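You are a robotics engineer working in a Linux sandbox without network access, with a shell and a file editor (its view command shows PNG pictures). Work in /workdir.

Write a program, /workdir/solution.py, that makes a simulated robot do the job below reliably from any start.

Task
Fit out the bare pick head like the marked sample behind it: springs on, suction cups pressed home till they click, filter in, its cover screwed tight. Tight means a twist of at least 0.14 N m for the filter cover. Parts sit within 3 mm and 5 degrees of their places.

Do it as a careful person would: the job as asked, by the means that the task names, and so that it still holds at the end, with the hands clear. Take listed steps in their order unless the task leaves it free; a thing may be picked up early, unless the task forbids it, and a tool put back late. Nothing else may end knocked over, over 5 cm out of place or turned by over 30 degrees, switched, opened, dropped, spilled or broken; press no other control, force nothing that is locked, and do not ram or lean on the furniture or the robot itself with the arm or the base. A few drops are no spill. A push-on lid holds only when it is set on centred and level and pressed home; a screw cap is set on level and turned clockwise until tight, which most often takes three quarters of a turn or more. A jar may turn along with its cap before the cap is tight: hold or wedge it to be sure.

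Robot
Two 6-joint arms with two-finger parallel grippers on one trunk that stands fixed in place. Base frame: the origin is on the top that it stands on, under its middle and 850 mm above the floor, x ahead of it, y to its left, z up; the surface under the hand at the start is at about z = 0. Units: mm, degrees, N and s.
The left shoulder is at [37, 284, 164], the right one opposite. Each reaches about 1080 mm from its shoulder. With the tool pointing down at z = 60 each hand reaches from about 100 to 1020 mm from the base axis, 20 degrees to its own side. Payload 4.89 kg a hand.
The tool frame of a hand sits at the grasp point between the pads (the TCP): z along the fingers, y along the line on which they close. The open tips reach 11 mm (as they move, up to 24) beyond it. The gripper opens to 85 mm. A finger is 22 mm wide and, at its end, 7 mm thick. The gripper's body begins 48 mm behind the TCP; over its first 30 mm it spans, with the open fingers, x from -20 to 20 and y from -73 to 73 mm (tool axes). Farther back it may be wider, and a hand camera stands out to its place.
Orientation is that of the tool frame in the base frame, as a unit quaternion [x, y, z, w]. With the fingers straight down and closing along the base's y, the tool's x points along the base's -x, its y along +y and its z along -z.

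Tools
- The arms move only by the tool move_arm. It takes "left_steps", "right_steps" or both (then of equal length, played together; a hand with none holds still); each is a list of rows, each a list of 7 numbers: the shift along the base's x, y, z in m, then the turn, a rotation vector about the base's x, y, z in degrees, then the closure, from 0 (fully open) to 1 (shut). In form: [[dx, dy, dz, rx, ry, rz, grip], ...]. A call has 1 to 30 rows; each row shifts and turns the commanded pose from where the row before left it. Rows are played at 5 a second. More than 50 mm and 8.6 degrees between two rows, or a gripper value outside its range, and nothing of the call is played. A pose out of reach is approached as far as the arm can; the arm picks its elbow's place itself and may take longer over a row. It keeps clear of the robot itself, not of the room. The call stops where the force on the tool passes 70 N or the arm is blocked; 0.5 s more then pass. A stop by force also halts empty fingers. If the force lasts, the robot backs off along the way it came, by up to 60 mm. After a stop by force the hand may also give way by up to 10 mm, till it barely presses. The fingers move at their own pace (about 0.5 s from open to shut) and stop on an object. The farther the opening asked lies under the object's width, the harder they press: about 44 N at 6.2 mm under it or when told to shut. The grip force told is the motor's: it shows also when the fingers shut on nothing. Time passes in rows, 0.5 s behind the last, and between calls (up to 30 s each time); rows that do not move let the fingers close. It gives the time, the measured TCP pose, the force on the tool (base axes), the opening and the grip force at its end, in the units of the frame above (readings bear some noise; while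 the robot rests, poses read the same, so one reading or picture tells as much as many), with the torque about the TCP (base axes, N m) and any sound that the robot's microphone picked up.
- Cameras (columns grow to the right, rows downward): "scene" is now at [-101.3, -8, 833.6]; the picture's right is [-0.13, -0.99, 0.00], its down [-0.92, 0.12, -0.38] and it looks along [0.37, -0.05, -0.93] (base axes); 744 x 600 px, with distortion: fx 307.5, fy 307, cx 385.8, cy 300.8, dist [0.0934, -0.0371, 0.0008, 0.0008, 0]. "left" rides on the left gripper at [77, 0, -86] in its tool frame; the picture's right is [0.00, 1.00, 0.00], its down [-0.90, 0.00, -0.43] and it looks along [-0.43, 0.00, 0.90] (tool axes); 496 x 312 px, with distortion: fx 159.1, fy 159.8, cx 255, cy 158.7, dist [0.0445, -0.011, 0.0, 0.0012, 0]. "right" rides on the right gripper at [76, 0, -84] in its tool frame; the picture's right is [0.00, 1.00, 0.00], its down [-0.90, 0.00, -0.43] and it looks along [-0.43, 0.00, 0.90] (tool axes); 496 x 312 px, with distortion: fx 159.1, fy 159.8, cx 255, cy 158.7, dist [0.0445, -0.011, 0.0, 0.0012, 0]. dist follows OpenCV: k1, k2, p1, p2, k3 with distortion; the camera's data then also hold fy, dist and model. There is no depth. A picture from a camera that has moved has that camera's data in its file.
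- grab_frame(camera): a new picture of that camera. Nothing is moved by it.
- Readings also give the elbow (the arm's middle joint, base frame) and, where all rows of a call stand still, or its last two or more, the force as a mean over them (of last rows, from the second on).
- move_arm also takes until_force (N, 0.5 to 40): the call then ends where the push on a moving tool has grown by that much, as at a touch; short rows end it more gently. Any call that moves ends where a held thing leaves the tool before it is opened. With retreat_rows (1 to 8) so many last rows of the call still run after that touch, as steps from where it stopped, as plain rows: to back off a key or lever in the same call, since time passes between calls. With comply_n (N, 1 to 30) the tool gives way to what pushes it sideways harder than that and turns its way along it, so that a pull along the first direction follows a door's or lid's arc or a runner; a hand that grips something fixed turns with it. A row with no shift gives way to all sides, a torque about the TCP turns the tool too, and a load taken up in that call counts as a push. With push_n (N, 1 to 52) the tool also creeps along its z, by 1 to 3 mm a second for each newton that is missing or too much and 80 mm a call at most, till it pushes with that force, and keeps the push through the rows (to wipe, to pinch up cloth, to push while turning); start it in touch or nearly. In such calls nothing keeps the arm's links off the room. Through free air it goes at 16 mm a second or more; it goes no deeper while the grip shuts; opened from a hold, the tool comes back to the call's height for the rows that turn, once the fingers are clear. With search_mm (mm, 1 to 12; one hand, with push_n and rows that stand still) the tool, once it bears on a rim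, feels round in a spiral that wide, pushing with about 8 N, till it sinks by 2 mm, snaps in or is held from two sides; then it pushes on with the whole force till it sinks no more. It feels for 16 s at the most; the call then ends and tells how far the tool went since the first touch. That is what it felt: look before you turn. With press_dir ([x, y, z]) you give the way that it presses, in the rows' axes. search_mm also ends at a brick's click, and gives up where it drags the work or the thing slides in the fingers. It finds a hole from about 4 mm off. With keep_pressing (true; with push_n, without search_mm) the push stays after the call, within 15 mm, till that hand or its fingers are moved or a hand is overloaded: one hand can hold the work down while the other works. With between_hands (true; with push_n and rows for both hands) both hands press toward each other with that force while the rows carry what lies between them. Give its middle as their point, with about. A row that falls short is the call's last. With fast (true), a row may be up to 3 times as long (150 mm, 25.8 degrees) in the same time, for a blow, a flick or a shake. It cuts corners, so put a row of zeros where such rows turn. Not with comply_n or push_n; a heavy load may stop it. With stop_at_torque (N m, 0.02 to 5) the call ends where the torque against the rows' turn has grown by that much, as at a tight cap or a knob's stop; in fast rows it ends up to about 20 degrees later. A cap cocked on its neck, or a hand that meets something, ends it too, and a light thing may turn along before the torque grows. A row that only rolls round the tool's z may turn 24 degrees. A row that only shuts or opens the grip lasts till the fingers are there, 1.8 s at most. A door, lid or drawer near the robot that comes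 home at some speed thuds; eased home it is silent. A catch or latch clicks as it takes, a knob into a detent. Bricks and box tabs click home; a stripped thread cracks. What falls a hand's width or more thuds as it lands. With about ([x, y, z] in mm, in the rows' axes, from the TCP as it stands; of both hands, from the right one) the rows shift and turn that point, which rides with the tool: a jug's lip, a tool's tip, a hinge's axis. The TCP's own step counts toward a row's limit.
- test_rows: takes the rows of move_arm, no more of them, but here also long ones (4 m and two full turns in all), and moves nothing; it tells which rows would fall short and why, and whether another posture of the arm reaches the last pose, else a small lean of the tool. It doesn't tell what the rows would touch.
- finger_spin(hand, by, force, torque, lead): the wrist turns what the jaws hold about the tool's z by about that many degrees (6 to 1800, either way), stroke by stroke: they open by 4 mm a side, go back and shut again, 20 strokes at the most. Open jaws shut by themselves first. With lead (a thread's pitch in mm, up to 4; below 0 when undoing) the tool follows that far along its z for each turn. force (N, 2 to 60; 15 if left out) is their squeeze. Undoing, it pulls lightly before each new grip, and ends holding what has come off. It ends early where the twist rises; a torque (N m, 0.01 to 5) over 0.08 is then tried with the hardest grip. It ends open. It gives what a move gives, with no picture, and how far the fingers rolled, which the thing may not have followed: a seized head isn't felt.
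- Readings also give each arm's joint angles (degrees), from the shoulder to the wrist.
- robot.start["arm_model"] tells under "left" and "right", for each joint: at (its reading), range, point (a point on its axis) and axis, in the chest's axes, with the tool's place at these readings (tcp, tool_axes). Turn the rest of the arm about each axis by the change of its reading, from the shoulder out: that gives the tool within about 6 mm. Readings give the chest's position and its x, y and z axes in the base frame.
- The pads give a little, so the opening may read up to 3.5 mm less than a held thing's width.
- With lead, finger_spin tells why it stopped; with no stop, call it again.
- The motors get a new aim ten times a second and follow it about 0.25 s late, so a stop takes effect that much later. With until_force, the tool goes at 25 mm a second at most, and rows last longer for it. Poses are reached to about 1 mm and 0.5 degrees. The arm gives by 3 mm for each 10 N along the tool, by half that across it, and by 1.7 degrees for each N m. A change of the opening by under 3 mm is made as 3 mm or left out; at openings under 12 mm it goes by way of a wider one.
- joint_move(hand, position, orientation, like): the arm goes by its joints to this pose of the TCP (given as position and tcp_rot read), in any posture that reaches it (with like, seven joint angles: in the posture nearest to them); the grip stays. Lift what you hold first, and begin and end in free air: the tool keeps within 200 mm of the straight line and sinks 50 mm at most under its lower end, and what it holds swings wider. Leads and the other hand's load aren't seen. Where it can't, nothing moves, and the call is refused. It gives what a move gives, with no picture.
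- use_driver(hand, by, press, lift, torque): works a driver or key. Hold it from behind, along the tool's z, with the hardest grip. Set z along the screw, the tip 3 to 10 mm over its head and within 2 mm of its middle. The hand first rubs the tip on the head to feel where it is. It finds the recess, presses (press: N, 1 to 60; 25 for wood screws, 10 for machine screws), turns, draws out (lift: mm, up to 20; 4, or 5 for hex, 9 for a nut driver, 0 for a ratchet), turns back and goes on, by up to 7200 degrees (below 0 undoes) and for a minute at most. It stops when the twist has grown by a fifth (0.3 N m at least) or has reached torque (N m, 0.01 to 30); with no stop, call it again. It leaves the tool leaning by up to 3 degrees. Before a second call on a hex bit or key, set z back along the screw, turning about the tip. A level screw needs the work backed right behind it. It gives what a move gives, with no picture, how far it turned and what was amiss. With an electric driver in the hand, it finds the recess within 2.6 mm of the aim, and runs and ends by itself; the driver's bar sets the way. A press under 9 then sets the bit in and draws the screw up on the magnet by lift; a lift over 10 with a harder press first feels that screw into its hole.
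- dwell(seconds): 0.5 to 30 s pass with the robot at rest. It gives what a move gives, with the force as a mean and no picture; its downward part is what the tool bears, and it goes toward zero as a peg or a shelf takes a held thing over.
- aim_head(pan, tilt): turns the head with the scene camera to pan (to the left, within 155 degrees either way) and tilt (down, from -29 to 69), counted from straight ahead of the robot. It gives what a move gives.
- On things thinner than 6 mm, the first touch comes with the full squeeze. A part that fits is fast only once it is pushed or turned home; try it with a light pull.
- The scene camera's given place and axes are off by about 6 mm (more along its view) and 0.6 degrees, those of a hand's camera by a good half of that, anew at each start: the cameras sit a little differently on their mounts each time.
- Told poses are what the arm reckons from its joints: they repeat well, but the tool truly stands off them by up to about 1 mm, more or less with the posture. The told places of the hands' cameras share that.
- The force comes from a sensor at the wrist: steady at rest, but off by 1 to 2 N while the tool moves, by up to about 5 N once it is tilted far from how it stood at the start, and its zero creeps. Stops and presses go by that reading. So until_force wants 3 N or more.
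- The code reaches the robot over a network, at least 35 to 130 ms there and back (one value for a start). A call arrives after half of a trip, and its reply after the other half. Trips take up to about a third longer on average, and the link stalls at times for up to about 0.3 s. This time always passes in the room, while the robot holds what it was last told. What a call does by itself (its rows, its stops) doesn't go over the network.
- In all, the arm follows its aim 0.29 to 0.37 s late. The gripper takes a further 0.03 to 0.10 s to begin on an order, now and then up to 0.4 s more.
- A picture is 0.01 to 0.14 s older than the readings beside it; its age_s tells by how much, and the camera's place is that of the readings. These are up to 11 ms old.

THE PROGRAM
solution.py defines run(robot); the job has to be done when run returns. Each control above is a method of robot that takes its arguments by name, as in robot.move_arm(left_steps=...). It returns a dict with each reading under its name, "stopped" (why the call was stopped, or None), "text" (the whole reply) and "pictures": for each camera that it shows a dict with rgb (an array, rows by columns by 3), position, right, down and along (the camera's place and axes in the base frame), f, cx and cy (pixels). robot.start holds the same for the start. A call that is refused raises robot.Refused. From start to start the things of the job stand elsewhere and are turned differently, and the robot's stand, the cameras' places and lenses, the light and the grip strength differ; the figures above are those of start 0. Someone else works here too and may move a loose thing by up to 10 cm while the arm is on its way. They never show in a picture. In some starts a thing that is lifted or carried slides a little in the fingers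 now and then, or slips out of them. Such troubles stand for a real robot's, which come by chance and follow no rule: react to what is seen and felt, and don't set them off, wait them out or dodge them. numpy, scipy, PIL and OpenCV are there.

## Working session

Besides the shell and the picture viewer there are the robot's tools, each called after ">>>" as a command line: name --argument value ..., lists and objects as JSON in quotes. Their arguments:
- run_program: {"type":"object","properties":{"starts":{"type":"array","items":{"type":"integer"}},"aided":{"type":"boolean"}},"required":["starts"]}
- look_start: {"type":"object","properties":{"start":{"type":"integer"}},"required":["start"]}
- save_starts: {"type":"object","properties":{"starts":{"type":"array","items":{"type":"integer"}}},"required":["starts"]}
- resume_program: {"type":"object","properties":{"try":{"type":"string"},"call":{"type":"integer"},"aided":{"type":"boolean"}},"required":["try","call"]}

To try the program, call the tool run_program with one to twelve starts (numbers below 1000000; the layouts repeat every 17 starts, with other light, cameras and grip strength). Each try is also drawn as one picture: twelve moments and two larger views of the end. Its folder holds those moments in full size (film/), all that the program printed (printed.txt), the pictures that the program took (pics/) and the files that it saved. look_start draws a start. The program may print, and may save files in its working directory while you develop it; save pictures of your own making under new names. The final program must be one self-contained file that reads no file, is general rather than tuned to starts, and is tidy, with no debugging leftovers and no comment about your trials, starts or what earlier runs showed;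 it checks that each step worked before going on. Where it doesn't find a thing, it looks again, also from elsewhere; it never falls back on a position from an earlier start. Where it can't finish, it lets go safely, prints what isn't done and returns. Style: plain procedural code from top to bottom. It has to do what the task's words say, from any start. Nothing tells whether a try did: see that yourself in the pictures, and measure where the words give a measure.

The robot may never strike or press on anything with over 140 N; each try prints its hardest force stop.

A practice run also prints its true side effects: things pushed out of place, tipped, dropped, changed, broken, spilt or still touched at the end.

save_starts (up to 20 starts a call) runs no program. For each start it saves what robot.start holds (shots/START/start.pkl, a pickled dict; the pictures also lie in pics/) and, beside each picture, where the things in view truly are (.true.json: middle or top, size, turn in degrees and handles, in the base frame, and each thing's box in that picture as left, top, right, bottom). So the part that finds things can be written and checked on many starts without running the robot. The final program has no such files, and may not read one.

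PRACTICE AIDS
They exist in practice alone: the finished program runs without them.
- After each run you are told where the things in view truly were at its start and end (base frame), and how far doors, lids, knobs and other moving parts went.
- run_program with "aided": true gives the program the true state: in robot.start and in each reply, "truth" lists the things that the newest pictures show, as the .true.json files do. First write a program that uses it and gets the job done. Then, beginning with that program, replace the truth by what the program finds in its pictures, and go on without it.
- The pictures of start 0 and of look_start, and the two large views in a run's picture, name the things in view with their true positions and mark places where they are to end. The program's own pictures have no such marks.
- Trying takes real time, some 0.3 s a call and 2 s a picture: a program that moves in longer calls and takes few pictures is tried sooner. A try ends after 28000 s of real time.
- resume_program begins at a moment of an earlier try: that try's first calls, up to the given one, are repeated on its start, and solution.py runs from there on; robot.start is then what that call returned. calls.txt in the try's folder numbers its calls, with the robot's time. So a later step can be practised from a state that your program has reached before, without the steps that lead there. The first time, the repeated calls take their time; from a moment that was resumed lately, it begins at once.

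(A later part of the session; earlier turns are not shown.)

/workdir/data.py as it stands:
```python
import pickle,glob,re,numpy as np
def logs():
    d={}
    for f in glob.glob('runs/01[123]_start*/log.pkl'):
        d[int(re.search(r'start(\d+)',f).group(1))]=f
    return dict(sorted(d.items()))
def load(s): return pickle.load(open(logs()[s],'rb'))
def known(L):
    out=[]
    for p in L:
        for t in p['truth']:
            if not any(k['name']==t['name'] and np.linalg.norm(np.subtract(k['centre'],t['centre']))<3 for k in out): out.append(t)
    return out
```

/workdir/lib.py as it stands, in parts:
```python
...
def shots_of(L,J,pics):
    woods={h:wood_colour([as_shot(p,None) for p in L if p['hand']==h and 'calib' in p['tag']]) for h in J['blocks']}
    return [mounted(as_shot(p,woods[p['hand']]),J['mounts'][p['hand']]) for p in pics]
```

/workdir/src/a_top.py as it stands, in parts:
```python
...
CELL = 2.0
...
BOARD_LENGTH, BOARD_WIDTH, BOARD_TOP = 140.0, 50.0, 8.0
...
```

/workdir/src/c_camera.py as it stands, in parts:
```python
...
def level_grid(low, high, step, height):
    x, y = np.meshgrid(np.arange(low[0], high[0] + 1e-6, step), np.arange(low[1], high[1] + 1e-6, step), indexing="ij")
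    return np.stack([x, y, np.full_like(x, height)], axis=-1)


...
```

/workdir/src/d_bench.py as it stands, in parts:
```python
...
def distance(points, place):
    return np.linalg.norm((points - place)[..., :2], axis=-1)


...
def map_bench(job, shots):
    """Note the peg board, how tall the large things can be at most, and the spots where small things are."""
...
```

```bash
cd /workdir; cat src/d_bench.py
```

```text
# ---------------------------------------------------------------- the bench

def log_colours(shot):
    """Per pixel: brightness, coolness and greenness on a log scale, and whether it is in view."""
    logs = np.log(cv2.GaussianBlur(shot.rgb, (0, 0), 0.7) + 0.04)
    tone = np.stack([logs.mean(-1), logs[..., 2] - logs[..., 0], logs @ np.float32([-0.55, 1.0, -0.45])], axis=-1)
    return tone, in_view(shot, np.dstack(np.indices(logs.shape[:2])[::-1]))


def wood_colour(shots):
    """The plywood's colour, from pictures that show little else that is warm and light."""
    tone = np.vstack([each[seen] for each, seen in map(log_colours, shots)])
    return np.median(tone[(np.abs(tone - [0.0, -0.45, 0.0]) < [1.5, 0.4, 0.09]).all(-1)], axis=0)


def tones(shot):
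    """Per pixel: brightness, coolness and greenness as log ratios to the bare plywood round it."""
    tone, seen = log_colours(shot)
    wood = seen & (np.abs(tone - shot.wood) < [0.8, 0.09, 0.04]).all(-1)
    usual = np.median(tone[wood], axis=0) if wood.mean() > 0.02 else shot.wood
    wood = (seen & (np.abs(tone - usual) < [0.4, 0.1, 0.04]).all(-1)).astype(np.float32)
    nearby = cv2.GaussianBlur((tone - usual) * wood[..., None], (0, 0), 18)
    return tone - usual - nearby / (cv2.GaussianBlur(wood, (0, 0), 18)[..., None] + 0.02)


def strangeness(tone):
    """Over 1 where a pixel is not plywood: cooler or darker than it, or of a strong colour."""
    return np.max([(tone[..., 1] - 0.18 * np.minimum(tone[..., 0], 0.0)) / 0.085, -tone[..., 1] / 0.4,
                   np.abs(tone[..., 2]) / 0.1], axis=0)


def least_over(shots, images, points, unseen=9.0):
    """The least value that any picture shows at each point; far views count for less."""
    least = np.full(points.shape[:-1], unseen)
    for shot, image in zip(shots, images):
        pixels = project(shot, points)
        far = np.maximum(np.linalg.norm((points - shot.origin)[..., :2], axis=-1) - 190.0, 0.0) / 150.0
        least = np.where(in_view(shot, pixels), np.minimum(least, sample(image, pixels) + far), least)
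    return least


def within(points, middle, angle, length, width):
    offset = points[..., :2] - middle[:2]
    return (np.abs(offset @ heading(angle)[:2]) < length / 2) & (np.abs(offset @ heading(angle + 90.0)[:2]) < width / 2)


def distance(points, place):
    return np.linalg.norm((points - place)[..., :2], axis=-1)


def morph(image, operation, radius):
    disc = cv2.getStructuringElement(cv2.MORPH_ELLIPSE, (2 * int(radius) + 1,) * 2)
    return cv2.morphologyEx(np.float32(image), operation, disc)


def best_outline(image, grid, profile, band, allowed):
    """Middle, heading and contrast of the shape, given as (along, half width), that stands out most round about."""
    step, (along, half_width) = grid[1, 0, 0] - grid[0, 0, 0], np.transpose(profile)
    half = np.ceil((np.hypot(along[-1], half_width.max()) + 1.5 * band) / step) * step
    near, best = level_grid([-half, -half], [half, half], step, 0.0), (None, 0.0, -np.inf)
    for angle in np.arange(0.0, 360.0 if np.ptp(half_width) else 180.0, 2.0):
        ahead, aside = near @ heading(angle), near @ heading(angle + 90.0)
        outside = np.maximum(np.abs(ahead) - along[-1], np.abs(aside) - np.interp(ahead, along, half_width))
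        inner = np.clip(0.5 - outside / step, 0.0, 1.0)
        outer = np.clip(0.5 - (outside - band) / step, 0.0, 1.0) - inner
        score = cv2.filter2D(np.float32(image), -1, np.float32(inner / inner.sum() - outer / outer.sum()))[allowed]
        if score.max() > best[2]:
            best = (grid[allowed][score.argmax()], angle, float(score.max()))
    return best


def on_board(job, points, margin=0.0):
    if job.board is None:
        return np.zeros(points.shape[:-1], bool)
    return within(points, *job.board, BOARD_LENGTH + 2 * margin, BOARD_WIDTH + 2 * margin)


def under_head(job, points, margin=0.0):
    return within(points, job.head, job.head[3], PLATE_LENGTH + 2 * margin, PLATE_WIDTH + 2 * margin)


def standing_out(job, shot):
    """Per pixel: over 1 where it shows neither plywood nor the bare peg board."""
    tone = tones(shot)
    value = strangeness(tone)
    if job.board is None:
        return value
    middle, angle = job.board
    corners = np.array([[1, 1], [1, -1], [-1, -1], [-1, 1]]) * [BOARD_LENGTH / 2 + 3, BOARD_WIDTH / 2 + 3]
    rim = middle + np.linspace(corners, np.roll(corners, 1, axis=0), 9).reshape(-1, 2) @ [heading(angle), heading(angle + 90.0)]
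    pixels = np.int32(project(shot, np.vstack([rim, rim - BOARD_TOP * UP])) + 0.5)
    board = cv2.fillConvexPoly(np.zeros(value.shape, np.uint8), cv2.convexHull(pixels), 1) > 0
    if not board.any():
        return value
    lighter = (tone[..., 0] - np.percentile(tone[..., 0][board], 25)) / 0.2
    steel = np.minimum(lighter, (tone[..., 1] + 0.1 * np.minimum(tone[..., 0], 0.0)) / 0.09)
    return np.where(board, morph(np.maximum(steel, blueness(shot.rgb) / 0.35), cv2.MORPH_CLOSE, 3), value)


def taken_cells(job, shots, grid):
    """Which cells of a level grid hold something, and which of them look blue."""
    images = [standing_out(job, shot) for shot in shots]
    levels = [least_over(shots, images, grid * [1, 1, 0] + height * UP) > 1.0 for height in (8.0, 24.0)[:len(shots)]]
    return np.any(levels, axis=0), least_over(shots, [-blueness(shot.rgb) for shot in shots], grid) < -0.4


def new_spot(place, cells, blue, kind=None):
    return SimpleNamespace(place=place * [1, 1, 0], cells=cells, blue=blue, kind=kind, part=None)


def spots_in(job, grid, taken, blue):
    """The small things among the taken cells; blue ones are kept apart from others that they touch."""
    spots, blue = [], morph(morph(blue, cv2.MORPH_CLOSE, 3), cv2.MORPH_DILATE, 1)
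    for is_blue in (True, False):
        cells = taken & (blue == is_blue) & ~under_head(job, grid, 2.0)
        labels, count = ndimage.label(morph(cells, cv2.MORPH_OPEN, 2))
        patches = (grid[labels == label] for label in range(1, count + 1))
        spots += [new_spot(patch.mean(0), patch, is_blue) for patch in patches if len(patch) < 600]
    return spots


def spots_near(job, shot, place):
    """The small things that one picture shows round a place, other than the parts already made out."""
    grid = level_grid(place[:2] - 90.0, place[:2] + 90.0, CELL, BOARD_TOP)
    taken, blue = taken_cells(job, [shot], grid)
    taken &= in_view(shot, project(shot, grid)) & (job.tall[cells_of(job, grid)] == 0.0)
    for part in (spot.part for spot in job.spots if spot.part):
        taken &= ~covered_by(part, grid, 4.0)
    spots = spots_in(job, grid, morph(taken, cv2.MORPH_CLOSE, 2) > 0, blue)
    return [spot for spot in spots if distance(spot.place, place) < 60.0]


def greatest_heights(shots, all_tones, places):
    """How high things can reach at the places: no higher than where plywood or a low yellow thing shows behind."""
    shapes = [morph(strangeness(tone), cv2.MORPH_CLOSE, 3) for tone in all_tones]
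    yellows = [morph((tone[..., 1] < -0.4) & (tone[..., 2] > 0.1), cv2.MORPH_CLOSE, 7) for tone in all_tones]
    high_shapes = [shape * (1.0 - yellow) for shape, yellow in zip(shapes, yellows)]
    levels = [(height + 14.0) * (least_over(shots, shapes if height < 30.0 else high_shapes, places + height * UP) > 1.0)
              for height in np.arange(20.0, 81.0, 12.0)]
    return np.max(levels, axis=0).clip(22.0)


def mark_sample(job, shots):
    """Give the sample its true heights: a flat plate, the red block and the row of parts on it."""
    red = least_over(shots, [-redness(shot.rgb) for shot in shots], job.grid * [1, 1, 0] + BLOCK_TOP * UP) < -0.45
    labels = ndimage.label(red & (job.tall > 0.0))[0]
    for label in np.flatnonzero(np.bincount(labels.ravel())[1:] > 1200) + 1:
        middle, sides, angle = cv2.minAreaRect(job.grid[labels == label][:, :2].astype(np.float32))
        if abs(max(sides) - BLOCK_LENGTH) < 30.0 and abs(min(sides) - BLOCK_WIDTH) < 30.0:
            for longer, width, height in ((50.0, 140.0, 8.0), (6.0, 58.0, 30.0), (-6.0, 42.0, 82.0)):
                part = within(job.grid, np.array(middle), angle + 90.0 * (sides[1] > sides[0]), BLOCK_LENGTH + longer, width)
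                job.tall[part & (job.tall > 0.0)] = height


def map_bench(job, shots):
    """Note the peg board, how tall the large things can be at most, and the spots where small things are."""
    grid = job.grid
    all_tones = [tones(shot) for shot in shots]
    rim = np.pad(np.zeros(np.array(grid.shape[:2]) - 30, bool), 15, constant_values=True)
    foreign = (least_over(shots, [strangeness(tone) for tone in all_tones], grid) > 1.0) & ~under_head(job, grid, 2.0) | rim
    dark = morph(least_over(shots, [-tone[..., 0] for tone in all_tones], grid) > 0.45, cv2.MORPH_CLOSE, 5)
    profile = [(way * BOARD_LENGTH / 2, BOARD_WIDTH / 2) for way in (-1, 1)]
    middle, angle, contrast = best_outline(foreign * (0.6 + 0.4 * dark), grid, profile, 8.0, foreign)
    job.board = (middle, angle) if contrast > 0.6 else None
    taken, blue = taken_cells(job, shots, grid)
    taken |= rim
    solid = morph(taken & ~under_head(job, grid, 2.0) & ~on_board(job, grid, 2.0), cv2.MORPH_CLOSE, 3)
    gaps = ndimage.label(solid == 0)[0]
    solid[np.bincount(gaps.ravel())[gaps] < 400] = 1.0
    large = morph(morph(solid, cv2.MORPH_OPEN, 22.0 / CELL), cv2.MORPH_DILATE, 4) * solid > 0
    job.tall = np.zeros(large.shape)
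    job.tall[large] = greatest_heights(shots, all_tones, grid[large] * [1, 1, 0])
    mark_sample(job, shots)
    job.spots = spots_in(job, grid, taken & ~large, blue)
    for peg in pegs(job):
        if all(distance(spot.place, peg) > 15.0 for spot in job.spots):
            job.spots.append(new_spot(peg, np.zeros((0, 3)), False))


def pegs(job):
    return [] if job.board is None else [job.board[0] + along * heading(job.board[1]) for along in PEGS]


def cells_of(job, points):
    index = np.round((points[..., :2] - job.grid[0, 0, :2]) / CELL).astype(int)
    return tuple(np.moveaxis(np.clip(index, 0, np.array(job.tall.shape) - 1), -1, 0))


def room_heights(job, but_spot=None, but_station=None):
    """How high things stand on each cell, and the same with ever wider margins round them."""
    grid, head = job.grid, job.head
    heights = np.max([BOARD_TOP * on_board(job, grid), 6.0 * under_head(job, grid),
                      22.0 * within(grid, head, head[3], BLOCK_LENGTH + 22.0, PLATE_WIDTH),
                      BLOCK_TOP * within(grid, head, head[3], BLOCK_LENGTH, BLOCK_WIDTH), job.tall], axis=0)
    for peg in pegs(job):
        if but_spot is None or distance(but_spot.place, peg) > 6.0:
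            heights[distance(grid, peg) < 3.0] = 19.0
    for spot in job.spots:
        if spot is not but_spot:
            heights[cells_of(job, spot.cells)] = 40.0
    for station in (*SPINDLES, BOSS):
        if station != but_station:
            heights[distance(grid, on_head(head, station)) < (18.0 if station == BOSS else 9.5)] = 80.0
    return [morph(heights, cv2.MORPH_DILATE, margin / CELL) for margin in (2.0, 4.0, 8.0, 14.0)]
```

```bash
cd /workdir; cat src/c_camera.py src/e_parts.py; cat lib.py; cat t_b.py | head -40
```

```text
# ---------------------------------------------------------------- the cameras

def as_shot(picture, wood):
    return SimpleNamespace(wood=wood, rgb=picture["rgb"].astype(np.float32) / 255.0,
                           origin=np.array(picture["position"], float),
                           axes=np.array([picture["right"], picture["down"], picture["along"]], float),
                           focus=np.array([picture["f"], picture["fy"]]),
                           middle=np.array([picture["cx"], picture["cy"]]), lens=picture["dist"])


def mounted(shot, mount):
    """The shot with its camera's place corrected by a shift and a turn in the camera's own axes."""
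    turn = Rotation.from_rotvec(mount[3:], degrees=True).as_matrix()
    return SimpleNamespace(**{**vars(shot), "origin": shot.origin + mount[:3] @ shot.axes, "axes": turn.T @ shot.axes})


def look(job, hand):
    return mounted(as_shot(job.robot.grab_frame(camera=hand)["pictures"][hand], job.woods.get(hand)), job.mounts[hand])


def project(shot, points):
    local = (np.asarray(points, float) - shot.origin) @ shot.axes.T
    depth = np.maximum(local[..., 2], 0.45 * np.hypot(local[..., 0], local[..., 1]) + 1e-6)
    x, y = local[..., 0] / depth, local[..., 1] / depth
    k1, k2, p1, p2, k3 = shot.lens
    rr = x * x + y * y
    bulge = 1.0 + rr * (k1 + rr * (k2 + rr * k3))
    return shot.middle + shot.focus * np.stack([x * bulge + 2 * p1 * x * y + p2 * (rr + 2 * x * x),
                                                y * bulge + p1 * (rr + 2 * y * y) + 2 * p2 * x * y], axis=-1)


def in_view(shot, pixels):
    """Which pixels lie in the picture and are not hidden by the fingers."""
    aside, below = np.abs(pixels[..., 0] - shot.middle[0]), pixels[..., 1] - shot.middle[1]
    return (aside < 232) & (pixels[..., 1] > 3) & (below < np.where(aside < 45, 4, np.where(aside < 125, 22, 60)))


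def sample(image, pixels):
    count = pixels.size // 2
    table = np.resize(np.clip(pixels, -9.0, 999.0).astype(np.float32), (count // 256 + 1, 256, 2))
    values = cv2.remap(np.float32(image), table, None, cv2.INTER_CUBIC, borderMode=cv2.BORDER_REPLICATE)
    return values.reshape(-1, *image.shape[2:])[:count].reshape(pixels.shape[:-1] + image.shape[2:])


def level_grid(low, high, step, height):
    x, y = np.meshgrid(np.arange(low[0], high[0] + 1e-6, step), np.arange(low[1], high[1] + 1e-6, step), indexing="ij")
    return np.stack([x, y, np.full_like(x, height)], axis=-1)


def redness(rgb):
    return (rgb[..., 0] - rgb[..., 1]) / (rgb[..., 0] + 0.08)


def blueness(rgb):
    return (rgb[..., 2] - rgb[..., 0]) / (rgb[..., 2] + 0.08)


# ---------------------------------------------------------------- the pick head

def on_head(head, along, across=0.0, height=0.0):
    """A point by its distance from the block's middle towards the spindles, to their left, and over its top."""
    return (head[:3] + np.multiply.outer(along, heading(head[3])) + np.multiply.outer(across, heading(head[3] + 90.0))
            + np.multiply.outer(height, UP))


def find_head(shot):
    """The red block that has a brass boss and no cups: its top's middle, heading, length and width, or None."""
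    grid = level_grid(shot.origin - 450.0, shot.origin + 450.0, 2.0, BLOCK_TOP)
    pixels = project(shot, grid)
    rgb, seen = sample(shot.rgb, pixels), in_view(shot, pixels)
    red = ndimage.binary_closing((redness(rgb) > 0.45) & seen, np.ones((5, 5)))
    labels, count = ndimage.label(red)
    for label in np.flatnonzero(np.bincount(labels.ravel())[1:] > 1200) + 1:
        patch = labels == label
        middle, sides, angle = cv2.minAreaRect(grid[patch][:, :2].astype(np.float32))
        head = np.array([*middle, BLOCK_TOP, angle + 90.0 * (sides[1] > sides[0]), BLOCK_LENGTH, BLOCK_WIDTH])
        around = ndimage.binary_dilation(patch, iterations=3)
        if (abs(max(sides) - BLOCK_LENGTH) > 16.0 or abs(min(sides) - BLOCK_WIDTH) > 16.0 or not seen[around].all()
                or (blueness(rgb[ndimage.binary_dilation(patch, iterations=12)]) > 0.4).sum() > 60):
            continue
        ends = [sample(shot.rgb, project(shot, on_head(head, way * BOSS + np.linspace(-9, 9, 7), 0.0, 5.0)))
                for way in (1, -1)]
        brass = [np.mean(end[:, 1] - end[:, 2]) for end in ends]
        if max(brass) - min(brass) > 0.05:
            head[3] += 180.0 * (brass[1] > brass[0])
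            return head
    return None


def outline(head):
    """Points round the block's top, and the outward direction at each."""
    lengthwise, crosswise = np.linspace(-0.47, 0.47, 40) * head[4], np.linspace(-0.36, 0.36, 12) * head[5]
    points = [on_head(head, lengthwise, way * head[5] / 2) for way in (1, -1)]
    points += [on_head(head, way * head[4] / 2, crosswise) for way in (1, -1)]
    outward = [np.tile(heading(head[3] + turn), (len(side), 1)) for turn, side in zip((90, -90, 0, 180), points)]
    return np.vstack(points), np.vstack(outward)


def trace_outline(shot, head, reach):
    """Where the red top ends in the picture, within `reach` pixels of where it is thought to."""
    points, outward = outline(head)
    pixels = project(shot, points)
    across = (project(shot, points + np.cross(outward, UP)) - pixels)[:, ::-1] * [1, -1]
    across *= np.sign(((project(shot, points + outward) - pixels) * across).sum(1))[:, None]
    across /= np.linalg.norm(across, axis=1)[:, None]
    steps = np.arange(-reach - 0.75, reach + 0.8, 0.25)
    profile = sample(shot.rgb[..., 0] - shot.rgb[..., 1], pixels[:, None] + steps[:, None] * across[:, None])
    fall, rows = profile[:, :-6] - profile[:, 6:], np.arange(len(points))
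    best = np.clip(fall.argmax(1), 1, fall.shape[1] - 2)
    before, peak, after = (fall[rows, best + k] for k in (-1, 0, 1))
    offset = steps[best + 3] + 0.125 * np.clip((before - after) / np.minimum(before - 2 * peak + after, -1e-6), -2, 2)
    side_hidden = ((shot.origin - points) * outward).sum(1) < 3.0
    usable = side_hidden & in_view(shot, pixels) & (peak > 0.3 * np.percentile(peak, 75)) & (peak > 0.02)
    return pixels + offset[:, None] * across, across, usable


def softened(misses, scale):
    """Misses shrunk so that stray ones have little say in a least squares fit."""
    return np.sign(misses) * scale * np.sqrt(np.log1p((misses / scale) ** 2))


def fit_head(shots, head, doubt, mount_doubt, reaches):
    """Fit the block and a correction of the camera's mount to the outline; also tells the share of it that fits."""
    prior, spread = np.r_[head, np.zeros(6)], np.r_[doubt, mount_doubt]
    free = spread > 0
    values = prior.copy()

    def misses(change, traces):
        values[free] = prior[free] + change * spread[free]
        points = outline(values[:6])[0]
        return np.concatenate([((project(mounted(shot, values[6:]), points) - edge) * across).sum(1)[usable]
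                               for shot, (edge, across, usable) in zip(shots, traces)])

    change = np.zeros(free.sum())
    for reach in reaches:
        traces = [trace_outline(mounted(shot, values[6:]), values[:6], reach) for shot in shots]
        change = least_squares(lambda each: np.r_[softened(misses(each, traces), 0.2 * reach), 0.3 * each], change).x
        left = misses(change, traces)
    return values[:6], values[6:], (np.abs(left) < 0.6).sum() / max(len(left), 25 * len(shots))


# ---------------------------------------------------------------- the parts

def ring_values(shot, image, centres, radii):
    """Picture values on level circles round the centres: centres by radii by directions."""
    turn = np.radians(np.arange(0.0, 360.0, 12.0))
    circles = np.multiply.outer(radii, np.stack([np.cos(turn), np.sin(turn), 0.0 * turn], axis=-1))
    return sample(image, project(shot, np.asarray(centres)[..., None, None, :] + circles))


def best_round(shot, image, place, height, pattern, reach):
    """The centre near `place` round which the picture is most like a pattern of (radius, value), and how like."""
    radii = np.linspace(pattern[0][0], pattern[-1][0], 10)
    wanted = np.interp(radii, *np.transpose(pattern))[:, None]
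    wanted = (wanted - wanted.mean()) / wanted.std()
    for span, step in ((reach, 0.8), (0.8, 0.1)):
        centres = level_grid(place[:2] - span, place[:2] + span, step, height).reshape(-1, 3)
        values = ring_values(shot, image, centres, radii)
        likeness = (values * wanted).mean((1, 2)) / (values.std((1, 2)) + 0.004)
        place = centres[likeness.argmax()]
    return place, likeness.max()


def support(job, place):
    return BOARD_TOP * float(on_board(job, place, 1.0))


def standing(job, name, place, way_up=1.0):
    middle = place * [1, 1, 0] + (support(job, place) + KINDS[name].length / 2) * UP
    return SimpleNamespace(kind=name, middle=middle, axis=way_up * UP)


def find_standing(job, shot, place, reach):
    """The part that stands near the place, upright or upside down, told by the rings it shows from above; or None."""
    grey, blue, floor = shot.rgb.mean(-1), blueness(shot.rgb), support(job, place)
    centre, likeness = best_round(shot, blue, place, floor + 21.0, [(5, 1), (7.5, 1), (10, 0), (12, 0)], reach)
    if likeness > 0.86 and ring_values(shot, blue, centre, [6.0]).mean() > 0.4:
        hole, ring = np.median(ring_values(shot, grey, centre, [1.5, 6.0]), axis=-1)
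        return standing(job, "cup", centre, 1.0 if hole > 0.8 * ring else -1.0)
    centre, likeness = best_round(shot, grey, place, floor + 28.0,
                                  [(3, 0), (3.6, 0.1), (5.4, 1), (6, 1), (6.4, 0.85)], reach)
    hole, ring, rim, beside = np.median(ring_values(shot, grey, centre, [2.0, 5.7, 7.5, 10.7]), axis=-1)
    strange = np.median(ring_values(shot, strangeness(tones(shot)), centre, [5.7]))
    if likeness > 0.68 and hole < 0.65 * ring and strange > 1.0:
        return standing(job, "filter" if rim > 0.85 * ring and rim > 1.22 * beside else "spring", centre)
    collar = [(13.9, 0.6), (14.7, 0.5), (16.3, 0), (18, 0.6), (19.4, 1)]
    (low, upright), (high, upside_down) = (best_round(shot, grey, place, floor + height, collar, reach)
                                           for height in (13.0, 36.0))
    if max(upright, upside_down) < 0.55:
        return None
    return standing(job, "cover", low) if upright > upside_down else standing(job, "cover", high, -1.0)


def find_lying(job, shot, spot):
    """The part that lies on its side at the spot, or None."""
    tone, strange = tones(shot), standing_out(job, shot) / 2.0
    for name in ("cup",) if spot.blue else ("cover", "filter", "spring"):
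        kind = KINDS[name]
        grid = level_grid(spot.place[:2] - 42.0, spot.place[:2] + 42.0, 0.7, support(job, spot.place) + kind.width / 2)
        image = np.clip(sample(blueness(shot.rgb) / 0.6 if spot.blue else strange, project(shot, grid)), 0.0, 1.0)
        image[under_head(job, grid, 1.0)] = 0.0
        middle, angle, contrast = best_outline(image, grid, kind.profile, 3.0, distance(grid, spot.place) < 10.0)
        inside = within(grid, middle, angle, 0.8 * kind.length, 0.6 * kind.width)
        light, cool, _ = sample(tone, project(shot, grid[inside])).T
        ahead = (grid[inside] - middle) @ heading(angle)
        if name == "cover" and light[ahead < -10.0].mean() > light[ahead > 10.0].mean():
            angle += 180.0
        looks_right = {"cover": np.percentile(light, 10) < -0.7 and image[inside].mean() > 0.7,
                       "filter": light.mean() > 0.02 and light.std() < 0.13}.get(name, True)
        if contrast > 0.4 and cool.mean() > 0.0 and looks_right:
            return SimpleNamespace(kind=name, middle=middle, axis=heading(angle))
    return None


def covered_by(part, points, margin):
    """Which points lie under or over the part."""
    kind = KINDS[part.kind]
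    if abs(part.axis[2]) > 0.5:
        return distance(points, part.middle) < kind.width / 2 + margin
    return within(points, part.middle, bearing(part.axis), kind.length + 2 * margin, kind.width + 2 * margin)


def still_there(job, shot, part):
    line = part.middle + np.multiply.outer(np.linspace(-0.3, 0.3, 7) * KINDS[part.kind].length, part.axis)
    return (sample(standing_out(job, shot), project(shot, line)) > 1.0).mean() > 0.4
import glob,time,sys,pickle
from data import *
for _f in sorted(glob.glob('/workdir/src/[a-g]_*.py')):
    exec(compile(open(_f).read(),_f,'exec'))
np.set_printoptions(suppress=True,precision=2,linewidth=220)
def shots_of(L,J,pics):
    woods={h:wood_colour([as_shot(p,None) for p in L if p['hand']==h and 'calib' in p['tag']]) for h in J['blocks']}
    return [mounted(as_shot(p,woods[p['hand']]),J['mounts'][p['hand']]) for p in pics]
# t_b.py run:first-last ... : height map and mosaic of the survey between those calls
from lib import *
ims=[]
for a in sys.argv[1:]:
    d,_,r=a.partition(':'); n0,n1=map(int,(r or '0-125').split('-'))
    L,J=pickle.load(open('runs/'+d+'/log.pkl','rb'))
    job=SimpleNamespace(**J); job.grid=level_grid(job.head[:2] - [400.0, 640.0], job.head[:2] + [360.0, 640.0], CELL, BOARD_TOP); job.board=None
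    sv=[p for p in L if p['tag'].endswith('survey') and n0<=p['n']<=n1]
    shots=shots_of(L,J,sv)
    t=time.time(); map_bench(job,shots); print(len(shots),'%.1f'%(time.time()-t),job.board,[(int(s.place[0]), int(s.place[1]), len(s.cells) * 4) for s in job.spots])
    h=room_heights(job)[0]
    im=cv2.applyColorMap(np.uint8(np.clip(h*2.7,0,255)),cv2.COLORMAP_JET)[::-1,::-1]
    rgb=np.zeros(job.grid.shape); best=np.full(job.grid.shape[:2],1e9)
    for sh in shots:
        px=project(sh,job.grid); dd=np.where(in_view(sh,px),distance(job.grid,sh.origin),1e9); m=dd<best; best[m]=dd[m]; rgb[m]=sample(sh.rgb,px)[m]
    ims.append(np.hstack([im,np.uint8(np.clip(rgb,0,1)*255)[::-1,::-1,::-1]]))
cv2.imwrite('view/a.png',np.vstack(ims))
```

```bash
cd /workdir; cat src/f_plan.py; cat show.py | head -30
```

```text
# ---------------------------------------------------------------- choosing poses

def hand_points(opening):
    """Points all over the hand, in the tool frame."""
    points = []
    for (low, high), step in zip(hand_boxes(opening), (3.5, 5.0, 6.0, 10.0, 14.0, 10.0)):
        sides = [np.linspace(start, end, int((end - start) / step) + 2) for start, end in zip(low, high)]
        box = np.stack(np.meshgrid(*sides), axis=-1).reshape(-1, 3)
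        points.append(box[((box == low) | (box == high)).any(1)])
    return np.vstack(points + [each * [1, -1, 1] for each in points])


def pose_cost(job, hand, place, axes, opening, room, points):
    """How much a pose crowds the things on the bench and the robot itself; infinite where it would touch them."""
    arm = posture(job, hand, place, axes)
    if arm is None or min(arm.wrist[2], arm.bend[2]) < 110.0:
        return np.inf
    placed = place + points @ axes.T
    cells, clear = cells_of(job, placed), placed[:, 2] - np.where(points[:, 2] < -10.0, 6.0, 0.5)
    cost = sum(weight for heights, weight in zip(room, (np.inf, 30.0, 10.0, 4.0)) if (clear < heights[cells]).any())
    if np.isinf(cost):
        return cost
    gap, (yaw, tilt) = body_gap(job, hand, place, axes, opening), yaw_and_tilt(axes)
    return np.inf if gap < -5.0 else cost + max(22.0 - gap, 0.0) + abs(wrap(yaw - arm.swing)) / 25.0 + 0.8 * abs(tilt)


def cheapest_first(options):
    return sorted((option for option in options if np.isfinite(option[0])), key=lambda option: option[0])


def look_down_on(job, hand, place, stances, opening, yaw=None):
    """A picture from straight over a place, with the first (camera height, tilt) that the arm can take; or None."""
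    points, room = hand_points(opening), room_heights(job)
    yaw = yaw_and_tilt(pose(job, hand)[1])[0] if yaw is None else yaw
    for height, tilt in stances:
        options = []
        for turn in np.arange(-180.0, 180.0, 20.0):
            axes = tool_axes(yaw + turn, tilt)
            goal = place * [1, 1, 0] + height * UP - axes @ (CAMERA + job.mounts[hand][:3] @ CAMERA_AXES)
            options.append((pose_cost(job, hand, goal, axes, opening, room, points) + abs(turn) / 10.0, (goal, axes)))
        if any(travel(job, hand, goal, opening) for _, goal in cheapest_first(options)[:3]):
            return look(job, hand)
    return None


def grasp_place(part, axes, floor):
    """Where the tool's centre goes for the pads to hold the part well and still clear the floor."""
    kind = KINDS[part.kind]
    tip = tip_reach(kind.width)
    pad = level_grid([-11.0, tip - 30.0], [11.0, tip], 1.0, 0.0).reshape(-1, 3)[:, [0, 2, 1]] @ axes.T
    if abs(part.axis[2]) > 0.5:
        place = part.middle + (kind.length / 2 - kind.hold) * UP - (tip - 8.0) * axes[:, 2]
        return place + max(floor + 3.0 - place[2] - pad[:, 2].min(), 0.0) * UP
    height = max(floor + 1.5, part.middle[2] - 9.0) - pad[:, 2].min()
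    touching = pad[np.abs(pad[:, 2] + height - part.middle[2]) < 1.0].mean(0)
    beyond = (pad[(pad[:, 2] + height < part.middle[2] + 22.0)] - touching) @ -part.axis
    ahead = np.clip(beyond.max() + 3.0 - kind.length / 2, 0.12 * kind.length, 0.25 * kind.length)
    return (part.middle + ahead * part.axis - touching) * [1, 1, 0] + height * UP


def in_hand(part, place, axes):
    """The part as the closed fingers hold it: its middle in the tool frame, and its lean against the tool."""
    yaw, tilt = yaw_and_tilt(axes)
    lean = np.degrees(np.arctan2(part.axis @ heading(yaw), part.axis[2]))
    return SimpleNamespace(kind=part.kind, middle=(part.middle - place) @ axes * [1, 0, 1], lean=wrap(lean - tilt))


def grasps(job, hand, part, room, aside=0.0, higher=0.0, yaws=range(0, 360, 15)):
    """Ways to take the part, with the pads set so much aside and higher than is best, as (cost, pose, held part)."""
    kind, tilts, options = KINDS[part.kind], (0, 12, -12, 22, -22, 32, -32, 45, 55, 62), []
    closed, lying = hand_points(kind.width), abs(part.axis[2]) < 0.5
    points = np.vstack([hand_points(kind.wide), closed[closed[:, 2] > 5.0]])
    if lying:
        yaws, tilts = bearing(part.axis) + np.array([0.0, 180.0]), range(-40, 71, 5)
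    for axis in (part.axis, -part.axis) if lying and kind.either_way else (part.axis,):
        turned = SimpleNamespace(kind=part.kind, middle=part.middle, axis=axis)
        for yaw, tilt in itertools.product(yaws, tilts):
            axes = tool_axes(yaw, tilt)
            place = grasp_place(turned, axes, support(job, part.middle)) + aside * heading(yaw) + higher * UP
            cost = pose_cost(job, hand, place, axes, kind.wide, room, points) + 4.0 * (abs(aside) + higher)
            options.append((cost, (place, axes), in_hand(turned, place, axes)))
    return cheapest_first(options)


def settings(job, hand, held, middle, lean, room):
    """Poses that bring the held part's middle to a place with the given lean, as (cost, pose)."""
    tilt, opening, options = wrap(lean - held.lean), KINDS[held.kind].wide, []
    points = hand_points(opening)
    for yaw in np.arange(0.0, 360.0, 15.0) if -56.0 < tilt < 71.0 else ():
        axes = tool_axes(yaw, tilt)
        place = middle - axes @ held.middle
        options.append((pose_cost(job, hand, place, axes, opening, room, points), (place, axes)))
    return cheapest_first(options)


def seat_of(head, name, station, height=None):
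    """Where the middle of a part is when its foot is home, or at the given height over the block."""
    kind = KINDS[name]
    return on_head(head, station, 0.0, (kind.home if height is None else height) + kind.length / 2)


def grasps_to_fit(job, hand, spot, station):
    """The grasps from which the part at the spot can go straight onto its station."""
    part, room, costs, options = spot.part, room_heights(job, spot, station), {}, []
    if part.axis[2] < 0.5 and not KINDS[part.kind].either_way:
        return []
    for cost, grasp, held in grasps(job, hand, part, room_heights(job, spot)):
        key = round(held.lean), *np.round(held.middle)
        if key not in costs:
            ways = settings(job, hand, held, seat_of(job.head, part.kind, station), 0.0, room)
            costs[key] = ways[0][0] if ways else np.inf
        options.append((cost + costs[key], grasp, held))
    return cheapest_first(options)


def leans_on_bench(held):
    """How the held part can be put on the bench, as (cost, lean): upright if possible, else on its side."""
    return cheapest_first((1.4 * abs(lean) + 0.8 * abs(wrap(lean - held.lean)), lean) for lean in (0.0, 90.0, -90.0, 180.0)
                          if -38.0 < wrap(lean - held.lean) < 66.0)


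def grasps_to_move(job, hand, spot):
    """The grasps for putting the part at the spot elsewhere, those first that turn it nearest to upright."""
    part, room, across, by_ends = spot.part, room_heights(job, spot), [], []
    lying, endwise = abs(part.axis[2]) < 0.5, SimpleNamespace(kind=part.kind + ENDWISE, middle=part.middle, axis=UP)
    for aside, higher in itertools.product((0.0, 5.0, -5.0, 9.0, -9.0), (0.0, 6.5)):
        if lying:
            by_ends += grasps(job, hand, endwise, room, aside, higher, bearing(part.axis) + np.array([90.0, -90.0]))
        if not (lying and higher):
            across += [(cost + leans_on_bench(held)[0][0], grasp, held)
                       for cost, grasp, held in grasps(job, hand, part, room, aside, higher) if leans_on_bench(held)]
    return cheapest_first(across)[:30] + cheapest_first(by_ends)


def drags(job, hand, spot):
    """The way from the part at the spot towards the open, and poses that set the shut finger tips on its top."""
    part, room, points, options = spot.part, room_heights(job, spot), hand_points(0.0), []
    clearance = ndimage.distance_transform_edt(room[0] == 0.0)
    way = max((20.0 * heading(turn) for turn in range(0, 360, 15)),
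              key=lambda each: clearance[cells_of(job, part.middle + each)])
    for along, yaw, tilt in itertools.product((0.0, 0.35, -0.35), range(0, 360, 15), (0, 15, -15, 30, -30)):
        top = (part.middle + along * KINDS[part.kind].length * part.axis) * [1, 1, 0] + 2.0 * part.middle[2] * UP
        axes = tool_axes(yaw, tilt)
        place = top + 0.1 * way - tip_reach(0.0) * axes[:, 2]
        cost = max(pose_cost(job, hand, each, axes, 0.0, room, points) for each in (place, place + way))
        options.append((cost + abs(axes[:, 1] @ way) + 20.0 * abs(along), (place, axes)))
    return way, cheapest_first(options)


def free_places(job, hand, room):
    """A few roomy places on the bench, near the head and well within the hand's reach."""
    clearance = ndimage.distance_transform_edt(room[0] == 0.0) * CELL
    merit = (np.minimum(clearance, 70.0) - 0.1 * distance(job.grid, job.head[:3])
             - 0.4 * np.maximum(np.abs(distance(job.grid, job.bases[hand]) - 430.0) - 130.0, 0.0))
    places = []
    for _ in range(6):
        places.append(job.grid[np.unravel_index(np.where(clearance > 30.0, merit, -np.inf).argmax(), merit.shape)])
        clearance[distance(job.grid, places[-1]) < 60.0] = 0.0
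    return [place * [1, 1, 0] for place in places]


def settings_on_bench(job, hand, held):
    """Poses that put the held part down at a free place where it is easy to take again, as (cost, pose)."""
    kind, room = KINDS[held.kind], room_heights(job)
    points, places = hand_points(kind.wide), free_places(job, hand, room)
    for _, lean in leans_on_bench(held):
        lying, options = abs(lean) == 90.0, []
        rest = (kind.width if lying else kind.length) / 2
        lowest = ((points - held.middle) @ tool_axes(0.0, lean - held.lean)[2]).min()
        for rank, place in enumerate(places):
            for cost, (goal, axes) in settings(job, hand, held, place + np.clip(1.0 - lowest, rest, rest + 6.0) * UP, lean, room):
                if lying:
                    yaw = yaw_and_tilt(axes)[0] + 90.0 - lean
                    part = SimpleNamespace(kind=held.kind, middle=place + rest * UP, axis=heading(yaw))
                    cost += min(120.0, *(pose_cost(job, hand, grasp_place(part, again, 0.0), again, kind.wide, room, points)
                                         for again in (tool_axes(yaw, 55.0), tool_axes(yaw + 180.0, -35.0))))
                options.append((cost + 4.0 * rank, (goal, axes)))
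        if cheapest_first(options):
            return cheapest_first(options)
    return []
# show.py run n1 n2 ... : crops round the fingertips, enlarged
import sys,pickle,numpy as np,cv2
L,J=pickle.load(open('runs/%s/log.pkl'%sys.argv[1],'rb'))
x0,y0,x1,y1,k,cols=map(int,sys.argv[2].split(','))
ns=list(map(int,sys.argv[3:]))
ims=[]
for p in L:
    if p['n'] in ns or not ns:
        im=cv2.resize(p['rgb'][y0:y1,x0:x1,::-1],None,fx=k,fy=k,interpolation=cv2.INTER_CUBIC).copy()
        cv2.putText(im,str(p['n']),(4,16),0,0.6,(0,255,0),2); ims.append(im)
while len(ims)%cols: ims.append(ims[0]*0)
cv2.imwrite('view/a.png',np.vstack([np.hstack(ims[i:i+cols]) for i in range(0,len(ims),cols)]))
```

```bash
cd /workdir; python t_b.py 052_start96:194-251 052_start96:291-362 | cut -c1-250
```

```text
15 8.5 (array([269.76, 335.72,   8.  ]), np.float64(120.0)) [(93, -142, 372), (198, 32, 352), (335, -178, 400), (81, 265, 536), (293, -112, 960), (292, 296, 0), (269, 335, 0), (247, 374, 0)]
23 12.4 (array([269.76, 335.72,   8.  ]), np.float64(120.0)) [(95, -142, 380), (198, 32, 388), (334, -178, 404), (82, 266, 756), (293, -114, 908), (292, 296, 0), (269, 335, 0), (247, 374, 0)]
```

View /workdir/view/a.png

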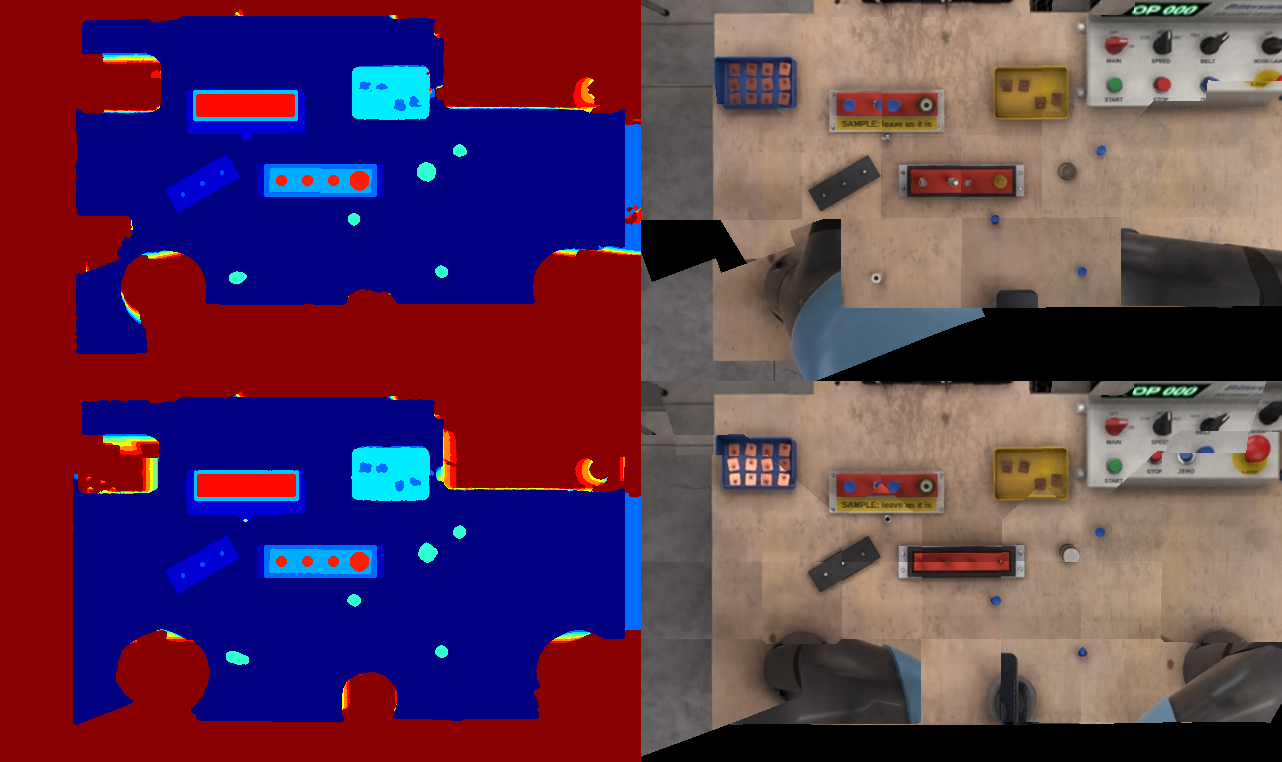

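```bash
cd /workdir; cat > t_p.py <<'EOF'
# first surveys: how near do the true parts come to the tall map
from lib import *
seen=set()
for d in sorted(glob.glob('runs/0[2-5]*/log.pkl')):
    n=int(d.split('start')[1].split('/')[0])
    if n%17 in seen: continue
    L,J=pickle.load(open(d,'rb'))
    sv=[p for p in L if p['tag'].endswith('survey') and p['n']<=135]
    if len(sv)<8 or not any('calib' in p['tag'] for p in L): continue
    seen.add(n%17)
    job=SimpleNamespace(**J); job.grid=level_grid(job.head[:2] - [400.0, 640.0], job.head[:2] + [360.0, 640.0], CELL, BOARD_TOP); job.board=None
    map_bench(job,shots_of(L,J,sv))
    T={(t['name'],*t['centre']) for p in sv for t in p['truth'] if t['name'].startswith(('spindle','suction','filter'))}
    gaps=sorted((round(distance(job.grid[job.tall>0],np.array(t[1:])).min()),t[0][:10],t[1],t[2]) for t in T)
    print(d[5:16],n%17,gaps[:2],flush=True)
EOF
python t_p.py
```

```text
020_start24 7 [(57, 'spindle sp', 316.0, 151.0), (62, 'suction cu', 89.0, -263.0)]
020_start28 11 [(55, 'filter car', 83.0, 265.0), (70, 'spindle sp', 239.0, 421.0)]
020_start33 16 [(15, 'filter car', 50.0, 266.0), (26, 'spindle sp', 306.0, 283.0)]
022_start29 12 [(34, 'spindle sp', 338.0, 392.0), (36, 'suction cu', 364.0, 120.0)]
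022_start52 1 [(47, 'filter cov', 353.0, -81.0), (70, 'spindle sp', 300.0, 289.0)]
022_start53 2 [(65, 'filter car', 341.0, -47.0), (65, 'filter cov', 334.0, -191.0)]
022_start54 3 [(52, 'filter cov', 352.0, -179.0), (56, 'filter car', 361.0, 389.0)]
022_start55 4 [(58, 'filter car', 314.0, 189.0), (127, 'filter cov', 271.0, -189.0)]
022_start56 5 [(41, 'spindle sp', 331.0, 257.0), (63, 'spindle sp', 309.0, 227.0)]
022_start57 6 [(39, 'spindle sp', 102.0, 297.0), (46, 'filter car', 311.0, 3.0)]
023_start59 8 [(75, 'suction cu', 97.0, -180.0), (94, 'suction cu', 306.0, -218.0)]
023_start60 9 [(61, 'spindle sp', 311.0, 292.0), (73, 'spindle sp', 299.0, 248.0)]
023_start61 10 [(26, 'filter car', 51.0, 109.0), (47, 'filter cov', 352.0, -147.0)]
026_start64 13 [(55, 'suction cu', 99.0, -58.0), (58, 'spindle sp', 83.0, 246.0)]
026_start65 14 [(99, 'suction cu', 125.0, -192.0), (104, 'spindle sp', 172.0, 270.0)]
026_start66 15 [(82, 'filter car', 113.0, 80.0), (90, 'suction cu', 332.0, -337.0)]
026_start68 0 [(40, 'filter car', 410.0, -25.0), (51, 'suction cu', 96.0, -289.0)]
```

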